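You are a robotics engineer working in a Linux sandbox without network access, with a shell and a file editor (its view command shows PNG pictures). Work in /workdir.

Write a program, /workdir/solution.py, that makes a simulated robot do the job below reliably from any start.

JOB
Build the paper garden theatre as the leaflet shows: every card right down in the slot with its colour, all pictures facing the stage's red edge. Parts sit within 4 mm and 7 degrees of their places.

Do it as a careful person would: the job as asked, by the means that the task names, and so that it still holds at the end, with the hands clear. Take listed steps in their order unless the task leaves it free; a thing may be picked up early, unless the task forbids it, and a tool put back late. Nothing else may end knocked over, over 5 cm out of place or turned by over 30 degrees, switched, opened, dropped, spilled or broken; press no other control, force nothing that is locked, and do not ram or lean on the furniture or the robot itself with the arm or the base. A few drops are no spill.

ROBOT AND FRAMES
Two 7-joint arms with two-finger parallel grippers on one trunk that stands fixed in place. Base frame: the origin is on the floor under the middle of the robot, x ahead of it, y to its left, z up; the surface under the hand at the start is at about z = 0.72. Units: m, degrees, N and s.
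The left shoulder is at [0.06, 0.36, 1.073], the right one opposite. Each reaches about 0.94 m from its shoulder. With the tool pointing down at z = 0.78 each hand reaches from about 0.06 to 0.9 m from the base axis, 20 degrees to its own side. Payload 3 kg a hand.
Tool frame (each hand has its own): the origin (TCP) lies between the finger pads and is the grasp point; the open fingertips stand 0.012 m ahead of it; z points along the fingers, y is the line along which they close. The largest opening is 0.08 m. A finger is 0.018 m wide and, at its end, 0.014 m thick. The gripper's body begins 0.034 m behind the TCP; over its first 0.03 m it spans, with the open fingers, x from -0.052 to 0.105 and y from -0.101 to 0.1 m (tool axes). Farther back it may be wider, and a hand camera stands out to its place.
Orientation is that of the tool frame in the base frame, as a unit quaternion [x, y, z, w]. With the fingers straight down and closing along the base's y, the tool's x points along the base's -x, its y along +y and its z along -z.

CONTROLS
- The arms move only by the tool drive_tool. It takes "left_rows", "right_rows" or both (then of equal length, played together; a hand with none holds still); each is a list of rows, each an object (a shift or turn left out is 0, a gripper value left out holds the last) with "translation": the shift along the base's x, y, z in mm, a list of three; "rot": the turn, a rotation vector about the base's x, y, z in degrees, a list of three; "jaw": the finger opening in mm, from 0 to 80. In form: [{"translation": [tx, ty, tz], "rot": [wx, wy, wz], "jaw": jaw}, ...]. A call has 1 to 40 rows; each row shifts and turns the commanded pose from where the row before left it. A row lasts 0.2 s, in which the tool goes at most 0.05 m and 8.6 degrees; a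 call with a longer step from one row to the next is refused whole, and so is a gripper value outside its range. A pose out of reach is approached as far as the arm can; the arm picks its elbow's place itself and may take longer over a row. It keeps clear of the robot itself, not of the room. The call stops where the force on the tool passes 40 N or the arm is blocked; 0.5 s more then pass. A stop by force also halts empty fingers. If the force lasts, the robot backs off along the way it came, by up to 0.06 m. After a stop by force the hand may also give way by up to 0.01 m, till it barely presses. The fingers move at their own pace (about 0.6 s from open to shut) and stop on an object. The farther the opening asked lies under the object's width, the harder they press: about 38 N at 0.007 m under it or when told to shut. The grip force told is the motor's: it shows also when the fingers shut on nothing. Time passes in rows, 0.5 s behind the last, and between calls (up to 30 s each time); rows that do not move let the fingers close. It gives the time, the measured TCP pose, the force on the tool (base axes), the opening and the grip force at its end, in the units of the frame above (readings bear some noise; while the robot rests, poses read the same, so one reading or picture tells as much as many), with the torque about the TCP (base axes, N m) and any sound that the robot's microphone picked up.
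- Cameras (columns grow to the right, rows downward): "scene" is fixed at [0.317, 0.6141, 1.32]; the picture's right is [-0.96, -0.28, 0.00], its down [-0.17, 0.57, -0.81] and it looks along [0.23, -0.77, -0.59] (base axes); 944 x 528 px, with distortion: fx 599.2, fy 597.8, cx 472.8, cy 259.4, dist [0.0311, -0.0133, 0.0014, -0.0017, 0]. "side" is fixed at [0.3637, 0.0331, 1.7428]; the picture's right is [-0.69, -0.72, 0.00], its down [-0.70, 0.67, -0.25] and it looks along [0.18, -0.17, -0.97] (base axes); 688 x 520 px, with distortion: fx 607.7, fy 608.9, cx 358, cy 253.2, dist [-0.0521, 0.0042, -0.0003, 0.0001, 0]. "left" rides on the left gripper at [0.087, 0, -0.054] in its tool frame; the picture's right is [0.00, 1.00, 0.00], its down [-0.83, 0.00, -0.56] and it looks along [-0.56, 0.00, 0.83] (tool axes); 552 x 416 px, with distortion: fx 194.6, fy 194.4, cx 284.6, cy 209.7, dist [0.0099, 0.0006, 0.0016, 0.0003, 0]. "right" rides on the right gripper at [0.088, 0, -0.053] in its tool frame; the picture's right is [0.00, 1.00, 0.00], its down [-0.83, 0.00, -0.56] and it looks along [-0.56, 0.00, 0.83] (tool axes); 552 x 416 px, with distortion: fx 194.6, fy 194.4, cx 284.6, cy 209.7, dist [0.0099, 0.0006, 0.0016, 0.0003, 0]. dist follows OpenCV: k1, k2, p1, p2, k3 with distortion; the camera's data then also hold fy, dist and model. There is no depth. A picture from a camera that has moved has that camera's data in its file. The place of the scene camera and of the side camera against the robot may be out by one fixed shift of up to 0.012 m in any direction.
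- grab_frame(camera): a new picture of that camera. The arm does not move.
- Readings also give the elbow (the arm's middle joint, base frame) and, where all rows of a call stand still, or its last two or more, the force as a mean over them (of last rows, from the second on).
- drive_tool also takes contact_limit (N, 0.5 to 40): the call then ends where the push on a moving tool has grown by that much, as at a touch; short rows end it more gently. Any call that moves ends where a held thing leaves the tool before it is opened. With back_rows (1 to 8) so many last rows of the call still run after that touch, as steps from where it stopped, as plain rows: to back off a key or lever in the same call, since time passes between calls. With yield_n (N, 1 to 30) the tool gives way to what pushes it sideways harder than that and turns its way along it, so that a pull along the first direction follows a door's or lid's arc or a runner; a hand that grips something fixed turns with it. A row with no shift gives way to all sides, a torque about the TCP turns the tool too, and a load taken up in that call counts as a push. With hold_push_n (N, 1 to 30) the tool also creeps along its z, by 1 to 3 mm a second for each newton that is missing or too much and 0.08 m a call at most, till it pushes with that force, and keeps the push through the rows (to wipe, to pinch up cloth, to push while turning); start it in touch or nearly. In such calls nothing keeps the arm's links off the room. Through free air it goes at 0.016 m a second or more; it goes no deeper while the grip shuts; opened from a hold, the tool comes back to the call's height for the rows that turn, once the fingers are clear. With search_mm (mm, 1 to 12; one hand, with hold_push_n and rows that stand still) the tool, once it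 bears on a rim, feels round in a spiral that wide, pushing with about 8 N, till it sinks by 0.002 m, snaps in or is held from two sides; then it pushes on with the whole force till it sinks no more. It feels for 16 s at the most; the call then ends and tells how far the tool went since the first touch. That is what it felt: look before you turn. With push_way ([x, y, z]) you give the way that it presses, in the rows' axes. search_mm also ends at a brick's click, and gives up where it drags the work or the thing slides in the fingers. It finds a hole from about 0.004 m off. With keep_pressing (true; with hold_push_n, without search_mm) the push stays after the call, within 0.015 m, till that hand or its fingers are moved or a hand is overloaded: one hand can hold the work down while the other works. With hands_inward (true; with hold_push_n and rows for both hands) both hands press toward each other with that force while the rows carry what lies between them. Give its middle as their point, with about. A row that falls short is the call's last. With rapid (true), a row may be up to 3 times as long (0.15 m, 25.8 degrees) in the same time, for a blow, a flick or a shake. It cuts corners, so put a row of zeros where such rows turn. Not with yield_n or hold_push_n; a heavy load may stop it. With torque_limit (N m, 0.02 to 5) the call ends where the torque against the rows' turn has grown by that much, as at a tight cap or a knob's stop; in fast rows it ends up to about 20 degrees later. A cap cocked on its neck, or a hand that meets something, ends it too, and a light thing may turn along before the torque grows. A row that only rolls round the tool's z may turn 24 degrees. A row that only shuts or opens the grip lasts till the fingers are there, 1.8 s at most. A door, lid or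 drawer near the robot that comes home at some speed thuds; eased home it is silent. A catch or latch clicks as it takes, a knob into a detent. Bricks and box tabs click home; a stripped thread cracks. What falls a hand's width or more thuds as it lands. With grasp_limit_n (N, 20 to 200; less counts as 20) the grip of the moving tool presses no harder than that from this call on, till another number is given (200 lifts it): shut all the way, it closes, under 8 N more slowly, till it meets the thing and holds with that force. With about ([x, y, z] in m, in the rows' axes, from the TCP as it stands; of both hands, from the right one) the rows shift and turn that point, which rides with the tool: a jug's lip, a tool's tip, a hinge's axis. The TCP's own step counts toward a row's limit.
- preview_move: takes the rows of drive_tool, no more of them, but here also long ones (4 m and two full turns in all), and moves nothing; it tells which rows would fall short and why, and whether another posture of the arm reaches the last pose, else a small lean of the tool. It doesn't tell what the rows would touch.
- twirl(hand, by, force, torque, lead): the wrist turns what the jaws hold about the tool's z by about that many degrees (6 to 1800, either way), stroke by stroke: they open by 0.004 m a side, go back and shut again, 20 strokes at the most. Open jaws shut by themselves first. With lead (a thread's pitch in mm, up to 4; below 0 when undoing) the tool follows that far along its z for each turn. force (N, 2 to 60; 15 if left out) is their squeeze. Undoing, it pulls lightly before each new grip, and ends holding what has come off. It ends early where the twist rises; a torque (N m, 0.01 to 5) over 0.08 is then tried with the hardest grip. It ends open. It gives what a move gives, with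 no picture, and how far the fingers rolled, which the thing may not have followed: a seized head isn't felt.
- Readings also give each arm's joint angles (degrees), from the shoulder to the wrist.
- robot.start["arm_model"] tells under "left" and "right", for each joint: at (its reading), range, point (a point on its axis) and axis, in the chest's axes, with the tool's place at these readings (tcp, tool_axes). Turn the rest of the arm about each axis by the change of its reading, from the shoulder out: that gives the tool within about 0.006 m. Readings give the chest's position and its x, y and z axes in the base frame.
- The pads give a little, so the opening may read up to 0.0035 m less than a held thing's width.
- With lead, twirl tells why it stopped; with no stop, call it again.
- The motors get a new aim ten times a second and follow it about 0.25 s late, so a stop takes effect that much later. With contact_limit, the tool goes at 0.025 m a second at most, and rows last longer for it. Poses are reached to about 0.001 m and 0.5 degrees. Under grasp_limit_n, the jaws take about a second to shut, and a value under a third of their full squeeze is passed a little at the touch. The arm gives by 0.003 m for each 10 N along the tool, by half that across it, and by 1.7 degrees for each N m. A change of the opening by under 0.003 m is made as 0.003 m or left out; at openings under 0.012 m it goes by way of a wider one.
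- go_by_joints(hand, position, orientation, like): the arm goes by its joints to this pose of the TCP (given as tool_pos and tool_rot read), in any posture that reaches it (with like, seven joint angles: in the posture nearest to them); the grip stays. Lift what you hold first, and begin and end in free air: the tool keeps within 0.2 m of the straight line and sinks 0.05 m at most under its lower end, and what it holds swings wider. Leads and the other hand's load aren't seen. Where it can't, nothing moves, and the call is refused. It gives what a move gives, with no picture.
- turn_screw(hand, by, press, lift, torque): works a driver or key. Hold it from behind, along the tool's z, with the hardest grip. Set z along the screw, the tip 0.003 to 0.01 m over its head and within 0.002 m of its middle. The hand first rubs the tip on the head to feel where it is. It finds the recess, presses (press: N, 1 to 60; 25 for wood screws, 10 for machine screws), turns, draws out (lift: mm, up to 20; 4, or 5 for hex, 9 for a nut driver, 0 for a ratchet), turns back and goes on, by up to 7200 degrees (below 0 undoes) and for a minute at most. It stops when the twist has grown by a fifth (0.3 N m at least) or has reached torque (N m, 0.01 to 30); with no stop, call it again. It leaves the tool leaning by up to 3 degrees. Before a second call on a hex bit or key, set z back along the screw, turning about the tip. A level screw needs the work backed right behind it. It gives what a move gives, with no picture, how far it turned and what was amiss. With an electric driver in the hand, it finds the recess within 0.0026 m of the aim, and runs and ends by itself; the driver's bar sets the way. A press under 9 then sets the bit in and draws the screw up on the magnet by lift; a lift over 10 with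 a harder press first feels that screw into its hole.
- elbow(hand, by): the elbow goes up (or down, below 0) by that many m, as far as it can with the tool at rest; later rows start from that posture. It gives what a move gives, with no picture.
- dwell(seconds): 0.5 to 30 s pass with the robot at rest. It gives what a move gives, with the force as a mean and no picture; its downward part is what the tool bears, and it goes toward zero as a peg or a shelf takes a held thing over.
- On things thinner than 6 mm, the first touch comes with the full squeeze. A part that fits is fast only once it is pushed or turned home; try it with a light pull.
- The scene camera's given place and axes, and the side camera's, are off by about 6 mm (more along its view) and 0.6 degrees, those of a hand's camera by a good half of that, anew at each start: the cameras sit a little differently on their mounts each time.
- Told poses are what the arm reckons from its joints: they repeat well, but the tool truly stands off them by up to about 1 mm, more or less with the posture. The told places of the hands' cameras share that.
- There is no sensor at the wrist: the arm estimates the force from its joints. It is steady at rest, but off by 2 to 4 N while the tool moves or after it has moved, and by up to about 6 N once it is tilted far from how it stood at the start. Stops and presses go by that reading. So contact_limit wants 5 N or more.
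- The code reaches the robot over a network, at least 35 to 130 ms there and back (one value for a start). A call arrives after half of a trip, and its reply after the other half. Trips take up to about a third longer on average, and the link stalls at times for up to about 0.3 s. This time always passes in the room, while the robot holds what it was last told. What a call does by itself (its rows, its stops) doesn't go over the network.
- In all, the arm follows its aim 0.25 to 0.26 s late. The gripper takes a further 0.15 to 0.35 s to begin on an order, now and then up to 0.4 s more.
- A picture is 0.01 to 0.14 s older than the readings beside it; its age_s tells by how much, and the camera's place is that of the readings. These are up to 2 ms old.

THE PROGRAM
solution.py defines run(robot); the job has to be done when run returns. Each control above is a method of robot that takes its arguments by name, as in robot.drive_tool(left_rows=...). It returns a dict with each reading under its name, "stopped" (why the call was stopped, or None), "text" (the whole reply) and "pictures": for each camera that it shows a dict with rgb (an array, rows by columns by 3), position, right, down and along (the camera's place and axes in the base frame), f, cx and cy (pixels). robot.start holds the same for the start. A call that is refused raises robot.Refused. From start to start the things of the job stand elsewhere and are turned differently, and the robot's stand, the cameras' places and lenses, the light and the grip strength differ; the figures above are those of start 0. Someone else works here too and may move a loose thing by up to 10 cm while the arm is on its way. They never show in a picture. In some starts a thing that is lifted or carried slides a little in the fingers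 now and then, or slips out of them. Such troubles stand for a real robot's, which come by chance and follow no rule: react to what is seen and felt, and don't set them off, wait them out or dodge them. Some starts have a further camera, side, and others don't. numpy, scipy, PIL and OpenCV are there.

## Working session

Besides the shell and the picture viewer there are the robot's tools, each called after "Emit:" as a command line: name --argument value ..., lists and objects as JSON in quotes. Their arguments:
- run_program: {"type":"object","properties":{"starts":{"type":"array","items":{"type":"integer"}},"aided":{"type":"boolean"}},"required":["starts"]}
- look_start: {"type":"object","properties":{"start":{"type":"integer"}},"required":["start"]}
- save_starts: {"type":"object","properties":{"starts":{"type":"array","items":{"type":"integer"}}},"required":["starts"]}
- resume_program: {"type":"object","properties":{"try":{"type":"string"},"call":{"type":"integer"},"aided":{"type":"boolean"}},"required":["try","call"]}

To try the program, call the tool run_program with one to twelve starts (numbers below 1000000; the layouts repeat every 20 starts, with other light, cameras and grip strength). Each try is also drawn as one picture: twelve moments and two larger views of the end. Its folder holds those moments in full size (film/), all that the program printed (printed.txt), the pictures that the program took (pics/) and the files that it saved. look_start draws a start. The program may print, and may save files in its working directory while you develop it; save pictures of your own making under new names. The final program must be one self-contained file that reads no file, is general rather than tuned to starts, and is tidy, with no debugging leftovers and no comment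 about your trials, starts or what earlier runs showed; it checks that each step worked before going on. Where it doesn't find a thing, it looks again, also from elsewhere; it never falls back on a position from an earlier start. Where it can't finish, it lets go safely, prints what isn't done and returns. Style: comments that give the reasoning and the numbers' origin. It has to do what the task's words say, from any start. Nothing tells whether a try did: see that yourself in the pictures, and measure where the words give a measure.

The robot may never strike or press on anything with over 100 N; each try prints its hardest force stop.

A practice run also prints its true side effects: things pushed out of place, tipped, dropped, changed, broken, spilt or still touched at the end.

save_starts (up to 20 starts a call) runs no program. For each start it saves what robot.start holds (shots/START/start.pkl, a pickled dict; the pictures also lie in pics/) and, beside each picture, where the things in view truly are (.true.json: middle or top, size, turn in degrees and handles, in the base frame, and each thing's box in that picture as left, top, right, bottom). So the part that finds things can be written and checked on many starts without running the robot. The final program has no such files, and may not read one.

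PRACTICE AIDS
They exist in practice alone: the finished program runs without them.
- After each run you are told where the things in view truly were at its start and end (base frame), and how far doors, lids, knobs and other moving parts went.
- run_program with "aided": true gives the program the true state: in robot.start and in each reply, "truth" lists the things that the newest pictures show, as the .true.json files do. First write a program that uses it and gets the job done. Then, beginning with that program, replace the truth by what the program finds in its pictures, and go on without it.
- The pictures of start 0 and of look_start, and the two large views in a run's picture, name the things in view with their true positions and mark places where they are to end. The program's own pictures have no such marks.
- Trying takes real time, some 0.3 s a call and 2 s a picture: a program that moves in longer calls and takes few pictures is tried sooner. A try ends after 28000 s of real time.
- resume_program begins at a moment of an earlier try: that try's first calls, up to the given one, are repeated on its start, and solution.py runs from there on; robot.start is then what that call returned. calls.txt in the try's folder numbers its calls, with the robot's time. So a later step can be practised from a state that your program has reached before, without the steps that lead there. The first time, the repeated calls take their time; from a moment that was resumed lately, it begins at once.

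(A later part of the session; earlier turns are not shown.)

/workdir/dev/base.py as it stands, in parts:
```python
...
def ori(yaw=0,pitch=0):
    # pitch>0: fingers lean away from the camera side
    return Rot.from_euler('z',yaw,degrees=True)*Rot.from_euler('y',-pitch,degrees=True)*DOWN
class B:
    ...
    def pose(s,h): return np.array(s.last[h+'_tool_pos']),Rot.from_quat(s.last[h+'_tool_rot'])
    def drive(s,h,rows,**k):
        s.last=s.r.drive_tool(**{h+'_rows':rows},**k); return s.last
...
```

View /workdir/v/a.png

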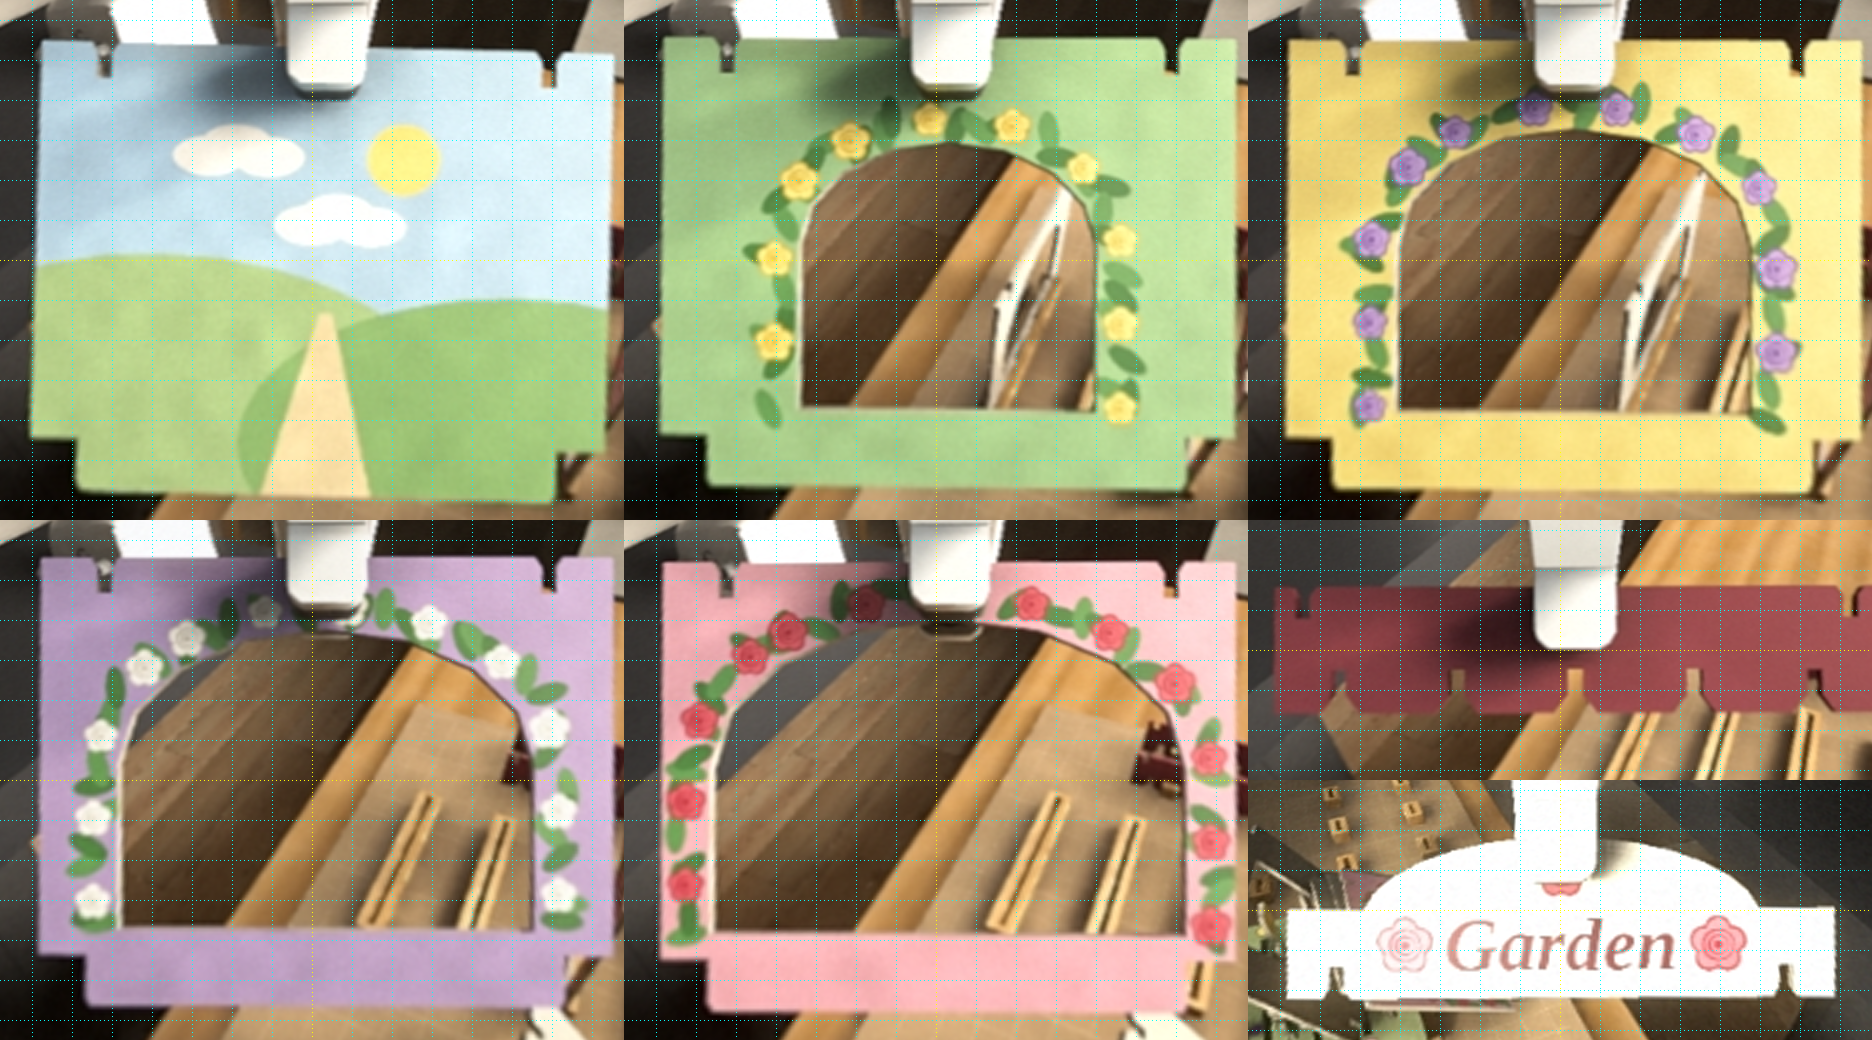

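```bash
cd /workdir; cat > dev/e3.py <<'E'
import builtins
def tr(b,name,near):
    T=[t for t in (b.last.get('truth') or []) if name in t['name']]
    if not T: return None
    return min(T,key=lambda t:np.linalg.norm(np.array(t['centre'])-near))
def mv(b,h,p,R,step=0.03,still=0,jaw=None,**k):
    p0,R0=b.pose(h); d=np.array(p)-p0; w=(R*R0.inv()).as_rotvec(degrees=True)
    n=int(max(1,np.ceil(np.linalg.norm(d)/step),np.ceil(np.linalg.norm(w)/8)))
    row={'translation':(d*1000/n).tolist(),'rot':(w/n).tolist()}
    if jaw is not None: row['jaw']=jaw
    return b.drive(h,[row]*n+[{}]*still,**k)
def job(b,h,name,src,dst,R,clear,depth):
    def rel(tag):
        p,_=b.pose(h); t=tr(b,name,p); r=b.last
        print(f"{name} {tag} t={r['clock']} p={p*1000} rel={(np.array(t['centre'])-p)*1000 if t else None} {t and (t['yaw'],t['tilt'],t['foot_top_z'])} w={r[h+'_grip_width']} {(r['stopped'] or '')[:70]} {r.get('sound') or ''}")
        return r[h+'_grip_width']<0.001
    src=np.array(src); dst=np.array(dst)
    mv(b,h,src+[0,0,0.075],R,step=0.045,jaw=16); mv(b,h,src,R)
    b.drive(h,[{'jaw':0}]); rel('grip')
    for tag,p in (('lift',src+[0,0,clear]),('over',[dst[0],dst[1],src[2]+clear]),('hover',dst+[0,0,0.024]),('near',dst+[0,0,0.019])):
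        mv(b,h,p,R)
        if rel(tag):
            b.drive(h,[{}]*3); print('DROP',[ (t['name'],t['centre'],t['yaw'],t['tilt'],t['foot_top_z']) for t in b.last['truth'] if t['tilt']>10]); p,_=b.pose(h); mv(b,h,p+[0,0,0.05],R); return
    p,_=b.pose(h)
    b.drive(h,[{'translation':[(dst[0]-p[0])*1000,(dst[1]-p[1])*1000,-2]}]+[{'translation':[0,0,-2]}]*10,contact_limit=6); rel('in')
    p,_=b.pose(h)
    if p[2]>dst[2]+0.009:
        print('MISS'); mv(b,h,p+[0,0,clear],R); mv(b,h,[0.36,0.45 if h=='left' else -0.6,0.85],R); b.drive(h,[{'jaw':12}]); return
    b.drive(h,[{'jaw':12}]); mv(b,h,p+[0,0,0.06],R); rel('left')
def run(robot):
    b=B(robot); np.set_printoptions(precision=1)
    o=np.array(tr(b,'rose',0)['centre'])-[0.465,-0.26,0.756]; o[2]=0
    S=np.array([0.610,-0.12,0.0])+o
    mv(b,'left',[0.5,0.35,1.05],ori(0))
    small=[('bird',(0.54,-0.328,0.781),(45,-17)),('tree',(0.615,-0.26,0.789),(45,16)),('butterfly',(0.54,-0.396,0.787),(15,-26)),('lupin',(0.465,-0.464,0.789),(15,27)),('tulip',(0.465,-0.328,0.787),(-15,-36)),('daisy',(0.465,-0.396,0.788),(-15,36)),('rose',(0.465,-0.26,0.787),(-45,-41)),('gate',(0.615,-0.328,0.772),(-45,0)),('can',(0.54,-0.464,0.767),(-78,-50)),('toadstool',(0.54,-0.26,0.773),(-78,45))]
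    for n,s,d in small:
        z=max(s[2]-0.012,0.759)
        job(b,'right',n,o+[s[0],s[1],z],S+[d[0]/1000,d[1]/1000,z+0.004],ori(90),0.08,0)
    mv(b,'right',[0.5,-0.4,1.0],ori(90))
    for n,x,d in (('backdrop',0.692,60),('arch',0.518,30),('arch',0.634,0),('arch',0.46,-30),('arch',0.576,-60)):
        job(b,'left',n,o+[x,0.08,0.829],S+[d/1000,0,0.833],ori(-90),0.125,0)
E
cat dev/base.py dev/e3.py > solution.py
```

```text
(no output)
```

Emit:
run_program --starts '[0,4,5,7,8,10,11,12,14,16,17,19]' --aided true

```text
start 0: the program ran to its end; ended at 232 s after 149 calls; force stops 0; side effects: pt scene2 on the floor; picture: runs/005_start0/film.png
truly, at the start (base frame, m): card rose middle [0.465, -0.26, 0.756], turned -90.0 degrees; card tulip middle [0.465, -0.328, 0.757], turned -90.0 degrees; card daisy middle [0.465, -0.396, 0.757], turned -90.0 degrees; card lupin middle [0.465, -0.464, 0.758], turned -90.0 degrees; card toadstool middle [0.54, -0.26, 0.75], turned -90.0 degrees; card bird middle [0.54, -0.328, 0.753], turned -90.0 degrees; card butterfly middle [0.54, -0.396, 0.756], turned -90.0 degrees; card watering can middle [0.54, -0.464, 0.747], turned -90.0 degrees; card clipped tree middle [0.615, -0.26, 0.758], turned -90.0 degrees; card gate middle [0.615, -0.328, 0.749], turned -90.0 degrees; card backdrop middle [0.692, 0.08, 0.782], turned -90.0 degrees; card arch middle [0.518, 0.08, 0.782], turned -90.0 degrees; card arch middle [0.634, 0.08, 0.782], turned -90.0 degrees; card arch middle [0.46, 0.08, 0.782], turned -90.0 degrees; card arch middle [0.576, 0.08, 0.782], turned -90.0 degrees; card comb middle [0.58, 0.195, 0.742], turned 0.0 degrees
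truly, at the end (base frame, m): card rose middle [0.564, -0.161, 0.76], turned -90.0 degrees; card tulip middle [0.594, -0.156, 0.761], turned -90.0 degrees; card daisy middle [0.595, -0.084, 0.761], turned -90.0 degrees; card lupin middle [0.624, -0.094, 0.762], turned -90.0 degrees; card toadstool middle [0.531, -0.074, 0.754], turned -90.0 degrees; card bird middle [0.654, -0.137, 0.757], turned -90.0 degrees; card butterfly middle [0.624, -0.146, 0.76], turned -90.0 degrees; card watering can middle [0.531, -0.17, 0.751], turned -90.0 degrees; card clipped tree middle [0.614, -0.259, 0.758], turned -90.0 degrees; card gate middle [0.565, -0.119, 0.753], turned -90.0 degrees; card backdrop middle [0.669, -0.121, 0.786], turned -90.0 degrees; card arch middle [0.641, -0.121, 0.787], turned -90.0 degrees; card arch middle [0.383, 0.453, 0.001], turned -61.0 degrees; card arch middle [0.579, -0.12, 0.786], turned -90.0 degrees; card arch middle [0.549, -0.119, 0.787], turned -90.0 degrees; card comb middle [0.58, 0.195, 0.742], turned 0.0 degrees
2.8 p=[ 641.1 -118.9  852.3] rel=[ -0.1  -1.1 -46.3] (-90.0, 0, [0.749, 0.863]) w=0.003  
arch in t=175.6 p=[ 640.  -120.3  833.4] rel=[  0.   -0.7 -47.4] (-90.0, 0, [0.73, 0.843]) w=0.003  
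arch left t=178.3 p=[ 639.9 -119.9  889.1] rel=[   1.1   -1.1 -102.1] (-90.0, 2, [0.73, 0.843]) w=0.012  
arch grip t=183.8 p=[634.5  80.3 828.8] rel=[ -0.5  -0.3 -45.8] (-90.0, 0, [0.726, 0.839]) w=0.003  
arch lift t=185.3 p=[633.5  80.6 953.8] rel=[ -0.5   0.4 -45.8] (-90.0, 0, [0.851, 0.965]) w=0.003  
arch over t=187.3 p=[ 610.1 -120.4  954.7] rel=[ -0.1   0.4 -46.7] (-90.0, 1, [0.851, 0.966]) w=0.003  
arch hover t=188.6 p=[ 609.8 -120.7  856.2] rel=[  0.2  -0.3 -46.2] (-90.0, 0, [0.754, 0.867]) w=0.003  
arch near t=189.4 p=[ 610.2 -119.1  852. ] rel=[  0.8   0.1 -46. ] (-90.0, 0, [0.749, 0.862]) w=0.003  
arch in t=191.2 p=[ 610.2 -120.4  845.5] rel=[  0.8   0.4 -46.5] (-90.0, 0, [0.743, 0.856]) w=0.003 stopped in row 6 (left hand): the force on the tool changed by as much 
MISS
arch grip t=204.7 p=[460.   80.1 829. ] rel=[  0.   -0.1 -47. ] (-90.0, 0, [0.726, 0.839]) w=0.003  
arch lift t=206.3 p=[460.   80.  953.7] rel=[  0.    0.  -46.7] (-90.0, 0, [0.851, 0.964]) w=0.003  
arch over t=208.4 p=[ 580.5 -120.3  953.7] rel=[  0.5   0.3 -46.7] (-90.0, 0, [0.85, 0.964]) w=0.003  
arch hover t=209.8 p=[ 579.2 -120.9  857.1] rel=[ -0.2   0.9 -46.1] (-90.0, 0, [0.754, 0.868]) w=0.003  
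arch near t=210.5 p=[ 580.4 -119.1  852.5] rel=[ -0.4   0.1 -46.5] (-90.0, 0, [0.749, 0.863]) w=0.003  
arch in t=213.6 p=[ 580.  -120.2  832.8] rel=[  0.    0.2 -45.8] (-90.0, 0, [0.73, 0.843]) w=0.003 stopped in row 11 (left hand): the force on the tool changed by as muc 
arch left t=216.3 p=[ 580.5 -119.9  892.8] rel=[  -1.5   -0.1 -106.8] (-90.0, 0, [0.73, 0.843]) w=0.012  
arch grip t=220.2 p=[576.4  79.4 829.5] rel=[ -0.4   0.6 -46.5] (-90.0, 0, [0.726, 0.839]) w=0.003  
arch lift t=221.7 p=[575.6  79.9 953.4] rel=[ -0.6   1.1 -47.4] (-90.0, 0, [0.85, 0.963]) w=0.003  
arch over t=223.8 p=[ 549.6 -120.7  954. ] rel=[  0.4   0.7 -47. ] (-90.0, 0, [0.85, 0.964]) w=0.003  
arch hover t=225.1 p=[ 550.5 -119.6  857.4] rel=[ -0.5   0.6 -46.4] (-90.0, 0, [0.754, 0.868]) w=0.003  
arch near t=225.8 p=[ 549.3 -120.1  852.4] rel=[ -0.3   1.1 -47.4] (-90.0, 0, [0.748, 0.862]) w=0.003  
arch in t=228.6 p=[ 551.  -120.2  833.4] rel=[ -1.    1.2 -47.4] (-90.0, 1, [0.73, 0.843]) w=0.003  
arch left t=231.6 p=[ 550.4 -119.4  890.3] rel=[  -1.4    0.4 -103.3] (-90.0, 1, [0.73, 0.843]) w=0.012

start 4: the program ran to its end; ended at 235 s after 147 calls; force stops 0; side effects: pt topiary on the floor; picture: runs/005_start4/film.png
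truly, at the start (base frame, m): card rose middle [0.515, -0.21, 0.756], turned -90.0 degrees; card tulip middle [0.515, -0.278, 0.757], turned -90.0 degrees; card daisy middle [0.515, -0.346, 0.757], turned -90.0 degrees; card lupin middle [0.515, -0.414, 0.758], turned -90.0 degrees; card toadstool middle [0.59, -0.21, 0.75], turned -90.0 degrees; card bird middle [0.59, -0.278, 0.753], turned -90.0 degrees; card butterfly middle [0.59, -0.346, 0.756], turned -90.0 degrees; card watering can middle [0.59, -0.414, 0.747], turned -90.0 degrees; card clipped tree middle [0.665, -0.21, 0.758], turned -90.0 degrees; card gate middle [0.665, -0.278, 0.749], turned -90.0 degrees; card backdrop middle [0.742, 0.13, 0.782], turned -90.0 degrees; card arch middle [0.568, 0.13, 0.782], turned -90.0 degrees; card arch middle [0.684, 0.13, 0.782], turned -90.0 degrees; card arch middle [0.51, 0.13, 0.782], turned -90.0 degrees; card arch middle [0.626, 0.13, 0.782], turned -90.0 degrees; card comb middle [0.63, 0.245, 0.742], turned 0.0 degrees
truly, at the end (base frame, m): card rose middle [0.615, -0.111, 0.76], turned -90.0 degrees; card tulip middle [0.645, -0.106, 0.761], turned -90.0 degrees; card daisy middle [0.645, -0.034, 0.761], turned -90.0 degrees; card lupin middle [0.675, -0.043, 0.762], turned -90.0 degrees; card toadstool middle [0.582, -0.025, 0.754], turned -90.0 degrees; card bird middle [0.67, -0.186, 0.727], turned -104.0 degrees; card butterfly middle [0.643, -0.214, 0.733], turned -13.0 degrees; card watering can middle [0.582, -0.12, 0.751], turned -90.0 degrees; card clipped tree middle [0.326, -0.601, 0.001], turned -85.0 degrees; card gate middle [0.615, -0.071, 0.753], turned -90.0 degrees; card backdrop middle [0.722, -0.071, 0.787], turned -90.0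 degrees; card arch middle [0.69, -0.07, 0.786], turned -90.0 degrees; card arch middle [0.66, -0.07, 0.786], turned -90.0 degrees; card arch middle [0.631, -0.07, 0.787], turned -90.0 degrees; card arch middle [0.6, -0.07, 0.786], turned -90.0 degrees; card comb middle [0.63, 0.245, 0.742], turned 0.0 degrees
topped in row 11 (left hand): the force on the tool changed by as muc 
arch left t=189.6 p=[690.2 -69.5 893.7] rel=[  -0.2   -0.5 -107.7] (-90.0, 0, [0.73, 0.843]) w=0.012  
arch grip t=193.5 p=[684.3 130.4 828.8] rel=[ -0.3  -0.4 -45.8] (-90.0, 0, [0.726, 0.839]) w=0.003  
arch lift t=195.0 p=[683.8 129.1 953.1] rel=[  0.2  -0.1 -46.1] (-90.0, 0, [0.85, 0.963]) w=0.003  
arch over t=197.0 p=[660.5 -69.5 954.1] rel=[ -0.5  -0.5 -46.1] (-90.0, 0, [0.851, 0.965]) w=0.003  
arch hover t=198.3 p=[660.1 -70.6 857.2] rel=[ -0.1  -0.4 -46.2] (-90.0, 0, [0.754, 0.868]) w=0.003  
arch near t=199.1 p=[659.4 -69.2 852. ] rel=[ -0.4   0.2 -46. ] (-90.0, 0, [0.749, 0.862]) w=0.003  
arch in t=202.2 p=[660.8 -69.7 832.8] rel=[ -0.8  -0.3 -46.8] (-90.0, 0, [0.73, 0.843]) w=0.003 stopped in row 11 (left hand): the force on the tool changed by as muc 
arch left t=204.5 p=[660.8 -69.5 891.9] rel=[  -0.8   -0.5 -105.9] (-90.0, 0, [0.73, 0.843]) w=0.012  
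arch grip t=208.4 p=[509.9 129.6 829.3] rel=[  0.1   0.4 -46.3] (-90.0, 0, [0.726, 0.839]) w=0.003  
arch lift t=209.9 p=[510.1 130.  953.8] rel=[ -0.1   1.  -46.8] (-90.0, 0, [0.85, 0.964]) w=0.003  
arch over t=212.1 p=[629.9 -69.3 954.3] rel=[  0.1   1.3 -47.3] (-90.0, 0, [0.85, 0.964]) w=0.003  
arch hover t=213.5 p=[630.2 -70.4 856.6] rel=[ -0.2   0.4 -46.6] (-90.0, 0, [0.753, 0.867]) w=0.003  
arch near t=214.2 p=[630.3 -70.6 851.7] rel=[ -0.3   0.6 -46.7] (-90.0, 0, [0.748, 0.862]) w=0.003  
arch in t=217.2 p=[630.3 -70.1 833.5] rel=[ -0.3   0.1 -47.5] (-90.0, 0, [0.73, 0.843]) w=0.003 stopped in row 11 (left hand): the force on the tool changed by as muc 
arch left t=219.8 p=[629.7 -70.3 892.8] rel=[   1.3    0.3 -105.8] (-90.0, 2, [0.73, 0.843]) w=0.012  
arch grip t=223.7 p=[626.2 129.7 828.9] rel=[ -0.2   0.3 -46.9] (-90.0, 0, [0.726, 0.839]) w=0.003  
arch lift t=225.3 p=[626.6 130.4 953.7] rel=[ -0.6   0.6 -46.7] (-90.0, 0, [0.85, 0.964]) w=0.003  
arch over t=227.2 p=[599.6 -70.3 953.2] rel=[ -0.6   0.3 -46.2] (-90.0, 0, [0.85, 0.964]) w=0.003  
arch hover t=228.6 p=[600.1 -69.8 857.5] rel=[ -0.1  -0.2 -46.5] (-90.0, 0, [0.754, 0.868]) w=0.003  
arch near t=229.4 p=[600.2 -69.5 852.2] rel=[ -0.2   0.5 -46.2] (-90.0, 0, [0.749, 0.863]) w=0.003  
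arch in t=232.4 p=[600.4 -71.1 832.7] rel=[ -0.4   0.1 -45.7] (-90.0, 0, [0.73, 0.843]) w=0.003 stopped in row 11 (left hand): the force on the tool changed by as muc 
arch left t=234.9 p=[600.3 -71.1 892.6] rel=[  -0.3    1.1 -106.6] (-90.0, 0, [0.73, 0.843]) w=0.012

start 5: the program ran to its end; ended at 252 s after 148 calls; force stops 3, the hardest at 191 N; side effects: pt bird on the floor; pt scene0 on the floor; pt scene2 on the floor; pt scene4 on the floor; picture: runs/005_start5/film.png
truly, at the start (base frame, m): card rose middle [0.515, -0.26, 0.756], turned -90.0 degrees; card tulip middle [0.515, -0.328, 0.757], turned -90.0 degrees; card daisy middle [0.515, -0.396, 0.757], turned -90.0 degrees; card lupin middle [0.515, -0.464, 0.758], turned -90.0 degrees; card toadstool middle [0.59, -0.26, 0.75], turned -90.0 degrees; card bird middle [0.59, -0.328, 0.753], turned -90.0 degrees; card butterfly middle [0.59, -0.396, 0.756], turned -90.0 degrees; card watering can middle [0.59, -0.464, 0.747], turned -90.0 degrees; card clipped tree middle [0.665, -0.26, 0.758], turned -90.0 degrees; card gate middle [0.665, -0.328, 0.749], turned -90.0 degrees; card backdrop middle [0.742, 0.08, 0.782], turned -90.0 degrees; card arch middle [0.568, 0.08, 0.782], turned -90.0 degrees; card arch middle [0.684, 0.08, 0.782], turned -90.0 degrees; card arch middle [0.51, 0.08, 0.782], turned -90.0 degrees; card arch middle [0.626, 0.08, 0.782], turned -90.0 degrees; card comb middle [0.63, 0.195, 0.742], turned 0.0 degrees
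truly, at the end (base frame, m): card rose middle [0.549, -0.139, 0.76], turned -80.0 degrees; card tulip middle [0.577, -0.129, 0.761], turned -80.0 degrees; card daisy middle [0.564, -0.058, 0.761], turned -80.0 degrees; card lupin middle [0.595, -0.062, 0.762], turned -80.0 degrees; card toadstool middle [0.501, -0.06, 0.754], turned -80.0 degrees; card bird middle [0.364, -0.633, 0.012], turned -82.0 degrees; card butterfly middle [0.605, -0.114, 0.76], turned -80.0 degrees; card watering can middle [0.518, -0.155, 0.751], turned -80.0 degrees; card clipped tree middle [0.622, -0.037, 0.755], turned -83.0 degrees; card gate middle [0.541, -0.099, 0.753], turned -80.0 degrees; card backdrop middle [0.414, 0.343, 0.001], turned -137.0 degrees; card arch middle [0.459, 0.089, 0.782], turned -80.0 degrees; card arch middle [0.272, 0.478, 0.001], turned -90.0 degrees; card arch middle [0.402, 0.079, 0.782], turned -80.0 degrees; card arch middle [0.367, 0.779, 0.057], turned 89.0 degrees; card comb middle [0.501, 0.214, 0.742], turned 10.0 degrees
717.7 -108.4  892.7] rel=[  0.3  -0.6 -46.7] (-90.0, 0, [0.79, 0.903]) w=0.003  
MISS
arch grip t=197.5 p=[575.1  81.2 848.7] rel=[ -3.1  28.8 -65.7] (-80.0, 2, [0.726, 0.839]) w=0.004  
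arch lift t=199.1 p=[567.1  79.6 954.6] rel=[ -1.1  28.4 -66.6] (-91.0, 2, [0.831, 0.945]) w=0.0016  
arch over t=201.5 p=[ 690.5 -120.3  953.6] rel=[ -1.5  28.3 -66.6] (-90.0, 2, [0.83, 0.944]) w=0.0016  
arch hover t=203.0 p=[ 690.9 -119.3  856.7] rel=[ -0.9  27.3 -66.7] (-90.0, 2, [0.733, 0.847]) w=0.0016  
arch near t=203.8 p=[ 689.8 -119.7  852.7] rel=[ -1.8  27.7 -66.7] (-90.0, 2, [0.729, 0.843]) w=0.0016  
arch in t=205.4 p=[ 690.1 -119.6  849.1] rel=[ -1.1  28.6 -66.1] (-90.0, 2, [0.726, 0.839]) w=0.0016 stopped in row 5 (left hand): the force on the tool changed by as much 
MISS
arch grip t=219.0 p=[683.2  80.1 828.5] rel=[-166.2   19.9  -45.5] (-80.0, 2, [0.726, 0.839]) w=0.0  
arch lift t=220.7 p=[684.9  80.6 954.4] rel=[-167.9   19.4 -171.4] (-80.0, 2, [0.726, 0.839]) w=0.0  
DROP [('card bird', [0.364, -0.633, 0.012], -82.0, 80, [-0.008, 0.033]), ('card backdrop', [0.414, 0.343, 0.001], -137.0, 90, [0.0, 0.003]), ('card arch', [0.272, 0.478, 0.001], -90.0, 90, [0.0, 0.003])]
arch grip t=227.4 p=[517.   80.7 848.9] rel=[ -2.   19.3 -65.9] (-80.0, 1, [0.726, 0.839]) w=0.004  
arch lift t=228.9 p=[508.8  79.6 954.4] rel=[ -0.8  19.4 -66.4] (-91.0, 2, [0.831, 0.945]) w=0.0016  
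arch over t=231.1 p=[ 630.  -119.6  953.2] rel=[ -2.   18.6 -67.2] (-90.0, 2, [0.83, 0.943]) w=0.0016  
arch hover t=232.7 p=[ 630.2 -120.   872.2] rel=[ -0.2  39.  -54.2] (-90.0, 23, [0.738, 0.899]) w=0.0016 stopped in row 4 (left hand): the force on the tool passed its limit a 
arch near t=233.6 p=[ 633.5 -122.4  871.8] rel=[ -1.5  40.4 -52.8] (-90.0, 25, [0.737, 0.9]) w=0.0018  
arch in t=235.0 p=[ 630.9 -121.9  871.9] rel=[  0.1  39.9 -52.9] (-90.0, 24, [0.738, 0.9]) w=0.0016 stopped in row 4 (left hand): the force on the tool changed by as much 
MISS
arch grip t=248.3 p=[625.5  80.2 829.5] rel=[-166.5    8.8  -47.5] (-80.0, 0, [0.726, 0.839]) w=0.0  
arch lift t=250.0 p=[626.7  80.5 953.4] rel=[-167.7    8.5 -171.4] (-80.0, 0, [0.726, 0.839]) w=0.0  
DROP [('card bird', [0.364, -0.633, 0.012], -82.0, 80, [-0.008, 0.033]), ('card clipped tree', [0.622, -0.037, 0.755], -83.0, 83, [0.737, 0.773]), ('card backdrop', [0.414, 0.343, 0.001], -137.0, 90, [0.0, 0.003]), ('card arch', [0.272, 0.478, 0.001], -90.0, 90, [0.0, 0.003]), ('card arch', [0.367, 0.779, 0.057], 89.0, 180, [0.0, 0.113])]

start 7: the program ran to its end; ended at 247 s after 155 calls; force stops 0; side effects: pt scene1 on the floor; pt scene2 on the floor; picture: runs/005_start7/film.png
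truly, at the start (base frame, m): card rose middle [0.415, -0.26, 0.756], turned -90.0 degrees; card tulip middle [0.415, -0.328, 0.757], turned -90.0 degrees; card daisy middle [0.415, -0.396, 0.757], turned -90.0 degrees; card lupin middle [0.415, -0.464, 0.758], turned -90.0 degrees; card toadstool middle [0.49, -0.26, 0.75], turned -90.0 degrees; card bird middle [0.49, -0.328, 0.753], turned -90.0 degrees; card butterfly middle [0.49, -0.396, 0.756], turned -90.0 degrees; card watering can middle [0.49, -0.464, 0.747], turned -90.0 degrees; card clipped tree middle [0.565, -0.26, 0.758], turned -90.0 degrees; card gate middle [0.565, -0.328, 0.749], turned -90.0 degrees; card backdrop middle [0.642, 0.08, 0.782], turned -90.0 degrees; card arch middle [0.468, 0.08, 0.782], turned -90.0 degrees; card arch middle [0.584, 0.08, 0.782], turned -90.0 degrees; card arch middle [0.41, 0.08, 0.782], turned -90.0 degrees; card arch middle [0.526, 0.08, 0.782], turned -90.0 degrees; card comb middle [0.53, 0.195, 0.742], turned 0.0 degrees
truly, at the end (base frame, m): card rose middle [0.515, -0.161, 0.76], turned -90.0 degrees; card tulip middle [0.545, -0.156, 0.761], turned -90.0 degrees; card daisy middle [0.545, -0.084, 0.761], turned -90.0 degrees; card lupin middle [0.575, -0.092, 0.762], turned -90.0 degrees; card toadstool middle [0.482, -0.074, 0.754], turned -90.0 degrees; card bird middle [0.359, -0.599, 0.747], turned -90.0 degrees; card butterfly middle [0.575, -0.146, 0.76], turned -90.0 degrees; card watering can middle [0.482, -0.17, 0.751], turned -90.0 degrees; card clipped tree middle [0.605, -0.103, 0.762], turned -90.0 degrees; card gate middle [0.515, -0.12, 0.753], turned -90.0 degrees; card backdrop middle [0.62, -0.119, 0.786], turned -90.0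 degrees; card arch middle [0.352, 0.334, 0.001], turned -66.0 degrees; card arch middle [0.405, 0.434, 0.003], turned -72.0 degrees; card arch middle [0.53, -0.12, 0.786], turned -90.0 degrees; card arch middle [0.501, -0.12, 0.787], turned -90.0 degrees; card comb middle [0.53, 0.195, 0.742], turned 0.0 degrees
ear t=186.7 p=[ 589.9 -120.1  851.4] rel=[  0.1  -0.9 -46.4] (-90.0, 1, [0.747, 0.862]) w=0.0029  
arch in t=188.5 p=[ 590.4 -119.5  843.5] rel=[ -0.4  -0.5 -46.5] (-90.0, 1, [0.74, 0.854]) w=0.0029 stopped in row 7 (left hand): the force on the tool changed by as much 
MISS
arch grip t=201.2 p=[583.9  81.1 828.4] rel=[  0.1  -1.1 -46.4] (-90.0, 0, [0.726, 0.839]) w=0.0029  
arch lift t=202.8 p=[584.   80.3 954.5] rel=[  0.   -1.3 -46.5] (-90.0, 0, [0.851, 0.965]) w=0.0029  
arch over t=204.7 p=[ 560.1 -120.1  954.3] rel=[ -0.1  -1.9 -46.3] (-90.0, 0, [0.852, 0.965]) w=0.0029  
arch hover t=206.1 p=[ 560.2 -120.7  857.2] rel=[ -0.2  -1.3 -46.2] (-90.0, 0, [0.754, 0.868]) w=0.0029  
arch near t=206.8 p=[ 559.9 -119.5  851.4] rel=[  0.1  -1.5 -46.4] (-90.0, 0, [0.749, 0.862]) w=0.0029  
arch in t=208.8 p=[ 560.6 -119.3  842.3] rel=[ -0.6  -0.7 -46.3] (-90.0, 0, [0.74, 0.853]) w=0.0029 stopped in row 7 (left hand): the force on the tool changed by as much 
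MISS
arch grip t=220.9 p=[409.7  80.4 829.3] rel=[  0.3  -0.4 -46.3] (-90.0, 0, [0.726, 0.839]) w=0.0029  
arch lift t=222.5 p=[410.6  79.8 954.1] rel=[ -0.6  -0.8 -47.1] (-90.0, 0, [0.851, 0.964]) w=0.0029  
arch over t=224.8 p=[ 530.2 -120.7  953.8] rel=[ -0.2  -1.3 -46.8] (-90.0, 0, [0.85, 0.964]) w=0.0029  
arch hover t=226.2 p=[ 529.2 -119.5  857.8] rel=[  0.8  -0.5 -46.8] (-90.0, 0, [0.754, 0.868]) w=0.0029  
arch near t=226.9 p=[ 530.7 -120.1  851.9] rel=[  0.3  -0.9 -46.9] (-90.0, 0, [0.748, 0.862]) w=0.0029  
arch in t=229.7 p=[ 530.4 -119.5  833.2] rel=[ -0.4  -0.5 -46.2] (-90.0, 0, [0.73, 0.843]) w=0.0029 stopped in row 11 (left hand): the force on the tool changed by as muc 
arch left t=232.1 p=[ 530.3 -119.2  892.8] rel=[  -0.3   -0.8 -106.8] (-90.0, 0, [0.73, 0.843]) w=0.0119  
arch grip t=235.9 p=[526.3  80.  828. ] rel=[ -0.3   0.  -45. ] (-90.0, 0, [0.726, 0.839]) w=0.0029  
arch lift t=237.5 p=[525.7  80.1 954.2] rel=[  0.3  -0.1 -45.2] (-90.0, 0, [0.852, 0.965]) w=0.0029  
arch over t=239.4 p=[ 499.8 -120.2  954.4] rel=[  0.2   0.2 -45.4] (-90.0, 0, [0.852, 0.966]) w=0.0029  
arch hover t=240.8 p=[ 499.6 -119.7  856.7] rel=[  0.4  -0.3 -45.7] (-90.0, 0, [0.754, 0.868]) w=0.0029  
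arch near t=241.6 p=[ 500.1 -120.9  851.9] rel=[ -0.1  -0.1 -44.9] (-90.0, 1, [0.749, 0.864]) w=0.0029  
arch in t=244.3 p=[ 500.1 -119.5  832. ] rel=[ -0.1  -0.5 -45. ] (-90.0, 0, [0.73, 0.843]) w=0.0029  
arch left t=246.6 p=[ 499.9 -119.2  891.8] rel=[   1.1   -0.8 -104.8] (-90.0, 2, [0.73, 0.843]) w=0.0119

start 8: the program ran to its end; ended at 238 s after 153 calls; force stops 0; side effects: none; picture: runs/005_start8/film.png
truly, at the start (base frame, m): card rose middle [0.415, -0.31, 0.756], turned -90.0 degrees; card tulip middle [0.415, -0.378, 0.757], turned -90.0 degrees; card daisy middle [0.415, -0.446, 0.757], turned -90.0 degrees; card lupin middle [0.415, -0.514, 0.758], turned -90.0 degrees; card toadstool middle [0.49, -0.31, 0.75], turned -90.0 degrees; card bird middle [0.49, -0.378, 0.753], turned -90.0 degrees; card butterfly middle [0.49, -0.446, 0.756], turned -90.0 degrees; card watering can middle [0.49, -0.514, 0.747], turned -90.0 degrees; card clipped tree middle [0.565, -0.31, 0.758], turned -90.0 degrees; card gate middle [0.565, -0.378, 0.749], turned -90.0 degrees; card backdrop middle [0.642, 0.03, 0.782], turned -90.0 degrees; card arch middle [0.468, 0.03, 0.782], turned -90.0 degrees; card arch middle [0.584, 0.03, 0.782], turned -90.0 degrees; card arch middle [0.41, 0.03, 0.782], turned -90.0 degrees; card arch middle [0.526, 0.03, 0.782], turned -90.0 degrees; card comb middle [0.53, 0.145, 0.742], turned 0.0 degrees
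truly, at the end (base frame, m): card rose middle [0.516, -0.211, 0.76], turned -90.0 degrees; card tulip middle [0.546, -0.206, 0.761], turned -90.0 degrees; card daisy middle [0.546, -0.134, 0.761], turned -90.0 degrees; card lupin middle [0.576, -0.143, 0.762], turned -90.0 degrees; card toadstool middle [0.36, -0.598, 0.744], turned -90.0 degrees; card bird middle [0.606, -0.186, 0.757], turned -90.0 degrees; card butterfly middle [0.576, -0.196, 0.76], turned -90.0 degrees; card watering can middle [0.483, -0.221, 0.751], turned -90.0 degrees; card clipped tree middle [0.606, -0.154, 0.762], turned -90.0 degrees; card gate middle [0.516, -0.17, 0.753], turned -90.0 degrees; card backdrop middle [0.621, -0.17, 0.786], turned -90.0 degrees; card arch middle [0.59, -0.17, 0.786], turned -90.0 degrees; card arch middle [0.561, -0.169, 0.786], turned -90.0 degrees; card arch middle [0.53, -0.169, 0.786], turned -90.0 degrees; card arch middle [0.5, -0.17, 0.786], turned -90.0 degrees; card comb middle [0.53, 0.145, 0.742], turned 0.0 degrees
3]) w=0.003  
arch left t=190.2 p=[ 590.  -170.   890.6] rel=[   1.     0.  -104.6] (-90.0, 0, [0.73, 0.843]) w=0.0122  
arch grip t=193.9 p=[584.2  30.5 829. ] rel=[ -0.2  -0.5 -46. ] (-90.0, 0, [0.726, 0.839]) w=0.003  
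arch lift t=195.5 p=[584.2  29.8 953.8] rel=[ -0.2   0.2 -46.8] (-90.0, 0, [0.851, 0.964]) w=0.003  
arch over t=197.4 p=[ 560.  -169.4  953.9] rel=[  0.    0.4 -46.9] (-90.0, 0, [0.851, 0.964]) w=0.003  
arch hover t=198.8 p=[ 559.7 -170.2  857.1] rel=[  0.3   0.2 -46.1] (-90.0, 0, [0.754, 0.867]) w=0.003  
arch near t=199.6 p=[ 559.7 -170.4  851.8] rel=[  0.3  -0.6 -46.8] (-90.0, 0, [0.749, 0.862]) w=0.003  
arch in t=202.6 p=[ 560.6 -169.5  832.8] rel=[  0.4   0.5 -46.8] (-90.0, 0, [0.73, 0.843]) w=0.003 stopped in row 11 (left hand): the force on the tool changed by as muc 
arch left t=204.9 p=[ 560.1 -169.4  893.1] rel=[   0.9    0.4 -107.1] (-90.0, 0, [0.73, 0.843]) w=0.0122  
arch grip t=209.2 p=[409.8  29.7 828.9] rel=[  0.2   0.3 -46.9] (-90.0, 0, [0.726, 0.839]) w=0.003  
arch lift t=210.7 p=[409.9  30.7 954.3] rel=[  0.1   0.3 -46.3] (-90.0, 0, [0.851, 0.964]) w=0.003  
arch over t=212.9 p=[ 529.9 -170.   954.6] rel=[  0.1   0.  -46.6] (-90.0, 0, [0.851, 0.965]) w=0.003  
arch hover t=214.3 p=[ 530.  -171.   856.5] rel=[  0.    0.  -46.5] (-90.0, 0, [0.753, 0.867]) w=0.003  
arch near t=215.1 p=[ 530.5 -169.4  852.4] rel=[  0.5   0.4 -46.4] (-90.0, 0, [0.749, 0.863]) w=0.003  
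arch in t=218.3 p=[ 530.5 -170.6  833. ] rel=[ -0.5   0.6 -47. ] (-90.0, 0, [0.73, 0.843]) w=0.003 stopped in row 11 (left hand): the force on the tool changed by as muc 
arch left t=221.0 p=[ 530.1 -170.8  892.6] rel=[  -0.1    1.8 -106.6] (-90.0, 0, [0.73, 0.843]) w=0.0122  
arch grip t=226.4 p=[525.3  31.6 829. ] rel=[  0.7  -1.6 -46. ] (-90.0, 0, [0.726, 0.839]) w=0.003  
arch lift t=228.0 p=[526.1  29.3 954.9] rel=[ -0.1  -1.3 -46.9] (-90.0, 0, [0.852, 0.965]) w=0.003  
arch over t=230.0 p=[ 500.1 -169.3  954. ] rel=[ -0.1  -1.7 -47. ] (-90.0, 0, [0.851, 0.964]) w=0.003  
arch hover t=231.4 p=[ 499.9 -170.8  856.9] rel=[  0.1  -1.2 -46.9] (-90.0, 0, [0.754, 0.867]) w=0.003  
arch near t=232.1 p=[ 500.4 -170.5  852.3] rel=[  0.6  -1.5 -47.3] (-90.0, 0, [0.749, 0.862]) w=0.003  
arch in t=235.1 p=[ 500.3 -169.2  833.2] rel=[ -0.3  -0.8 -47.2] (-90.0, 0, [0.73, 0.843]) w=0.003 stopped in row 11 (left hand): the force on the tool changed by as muc 
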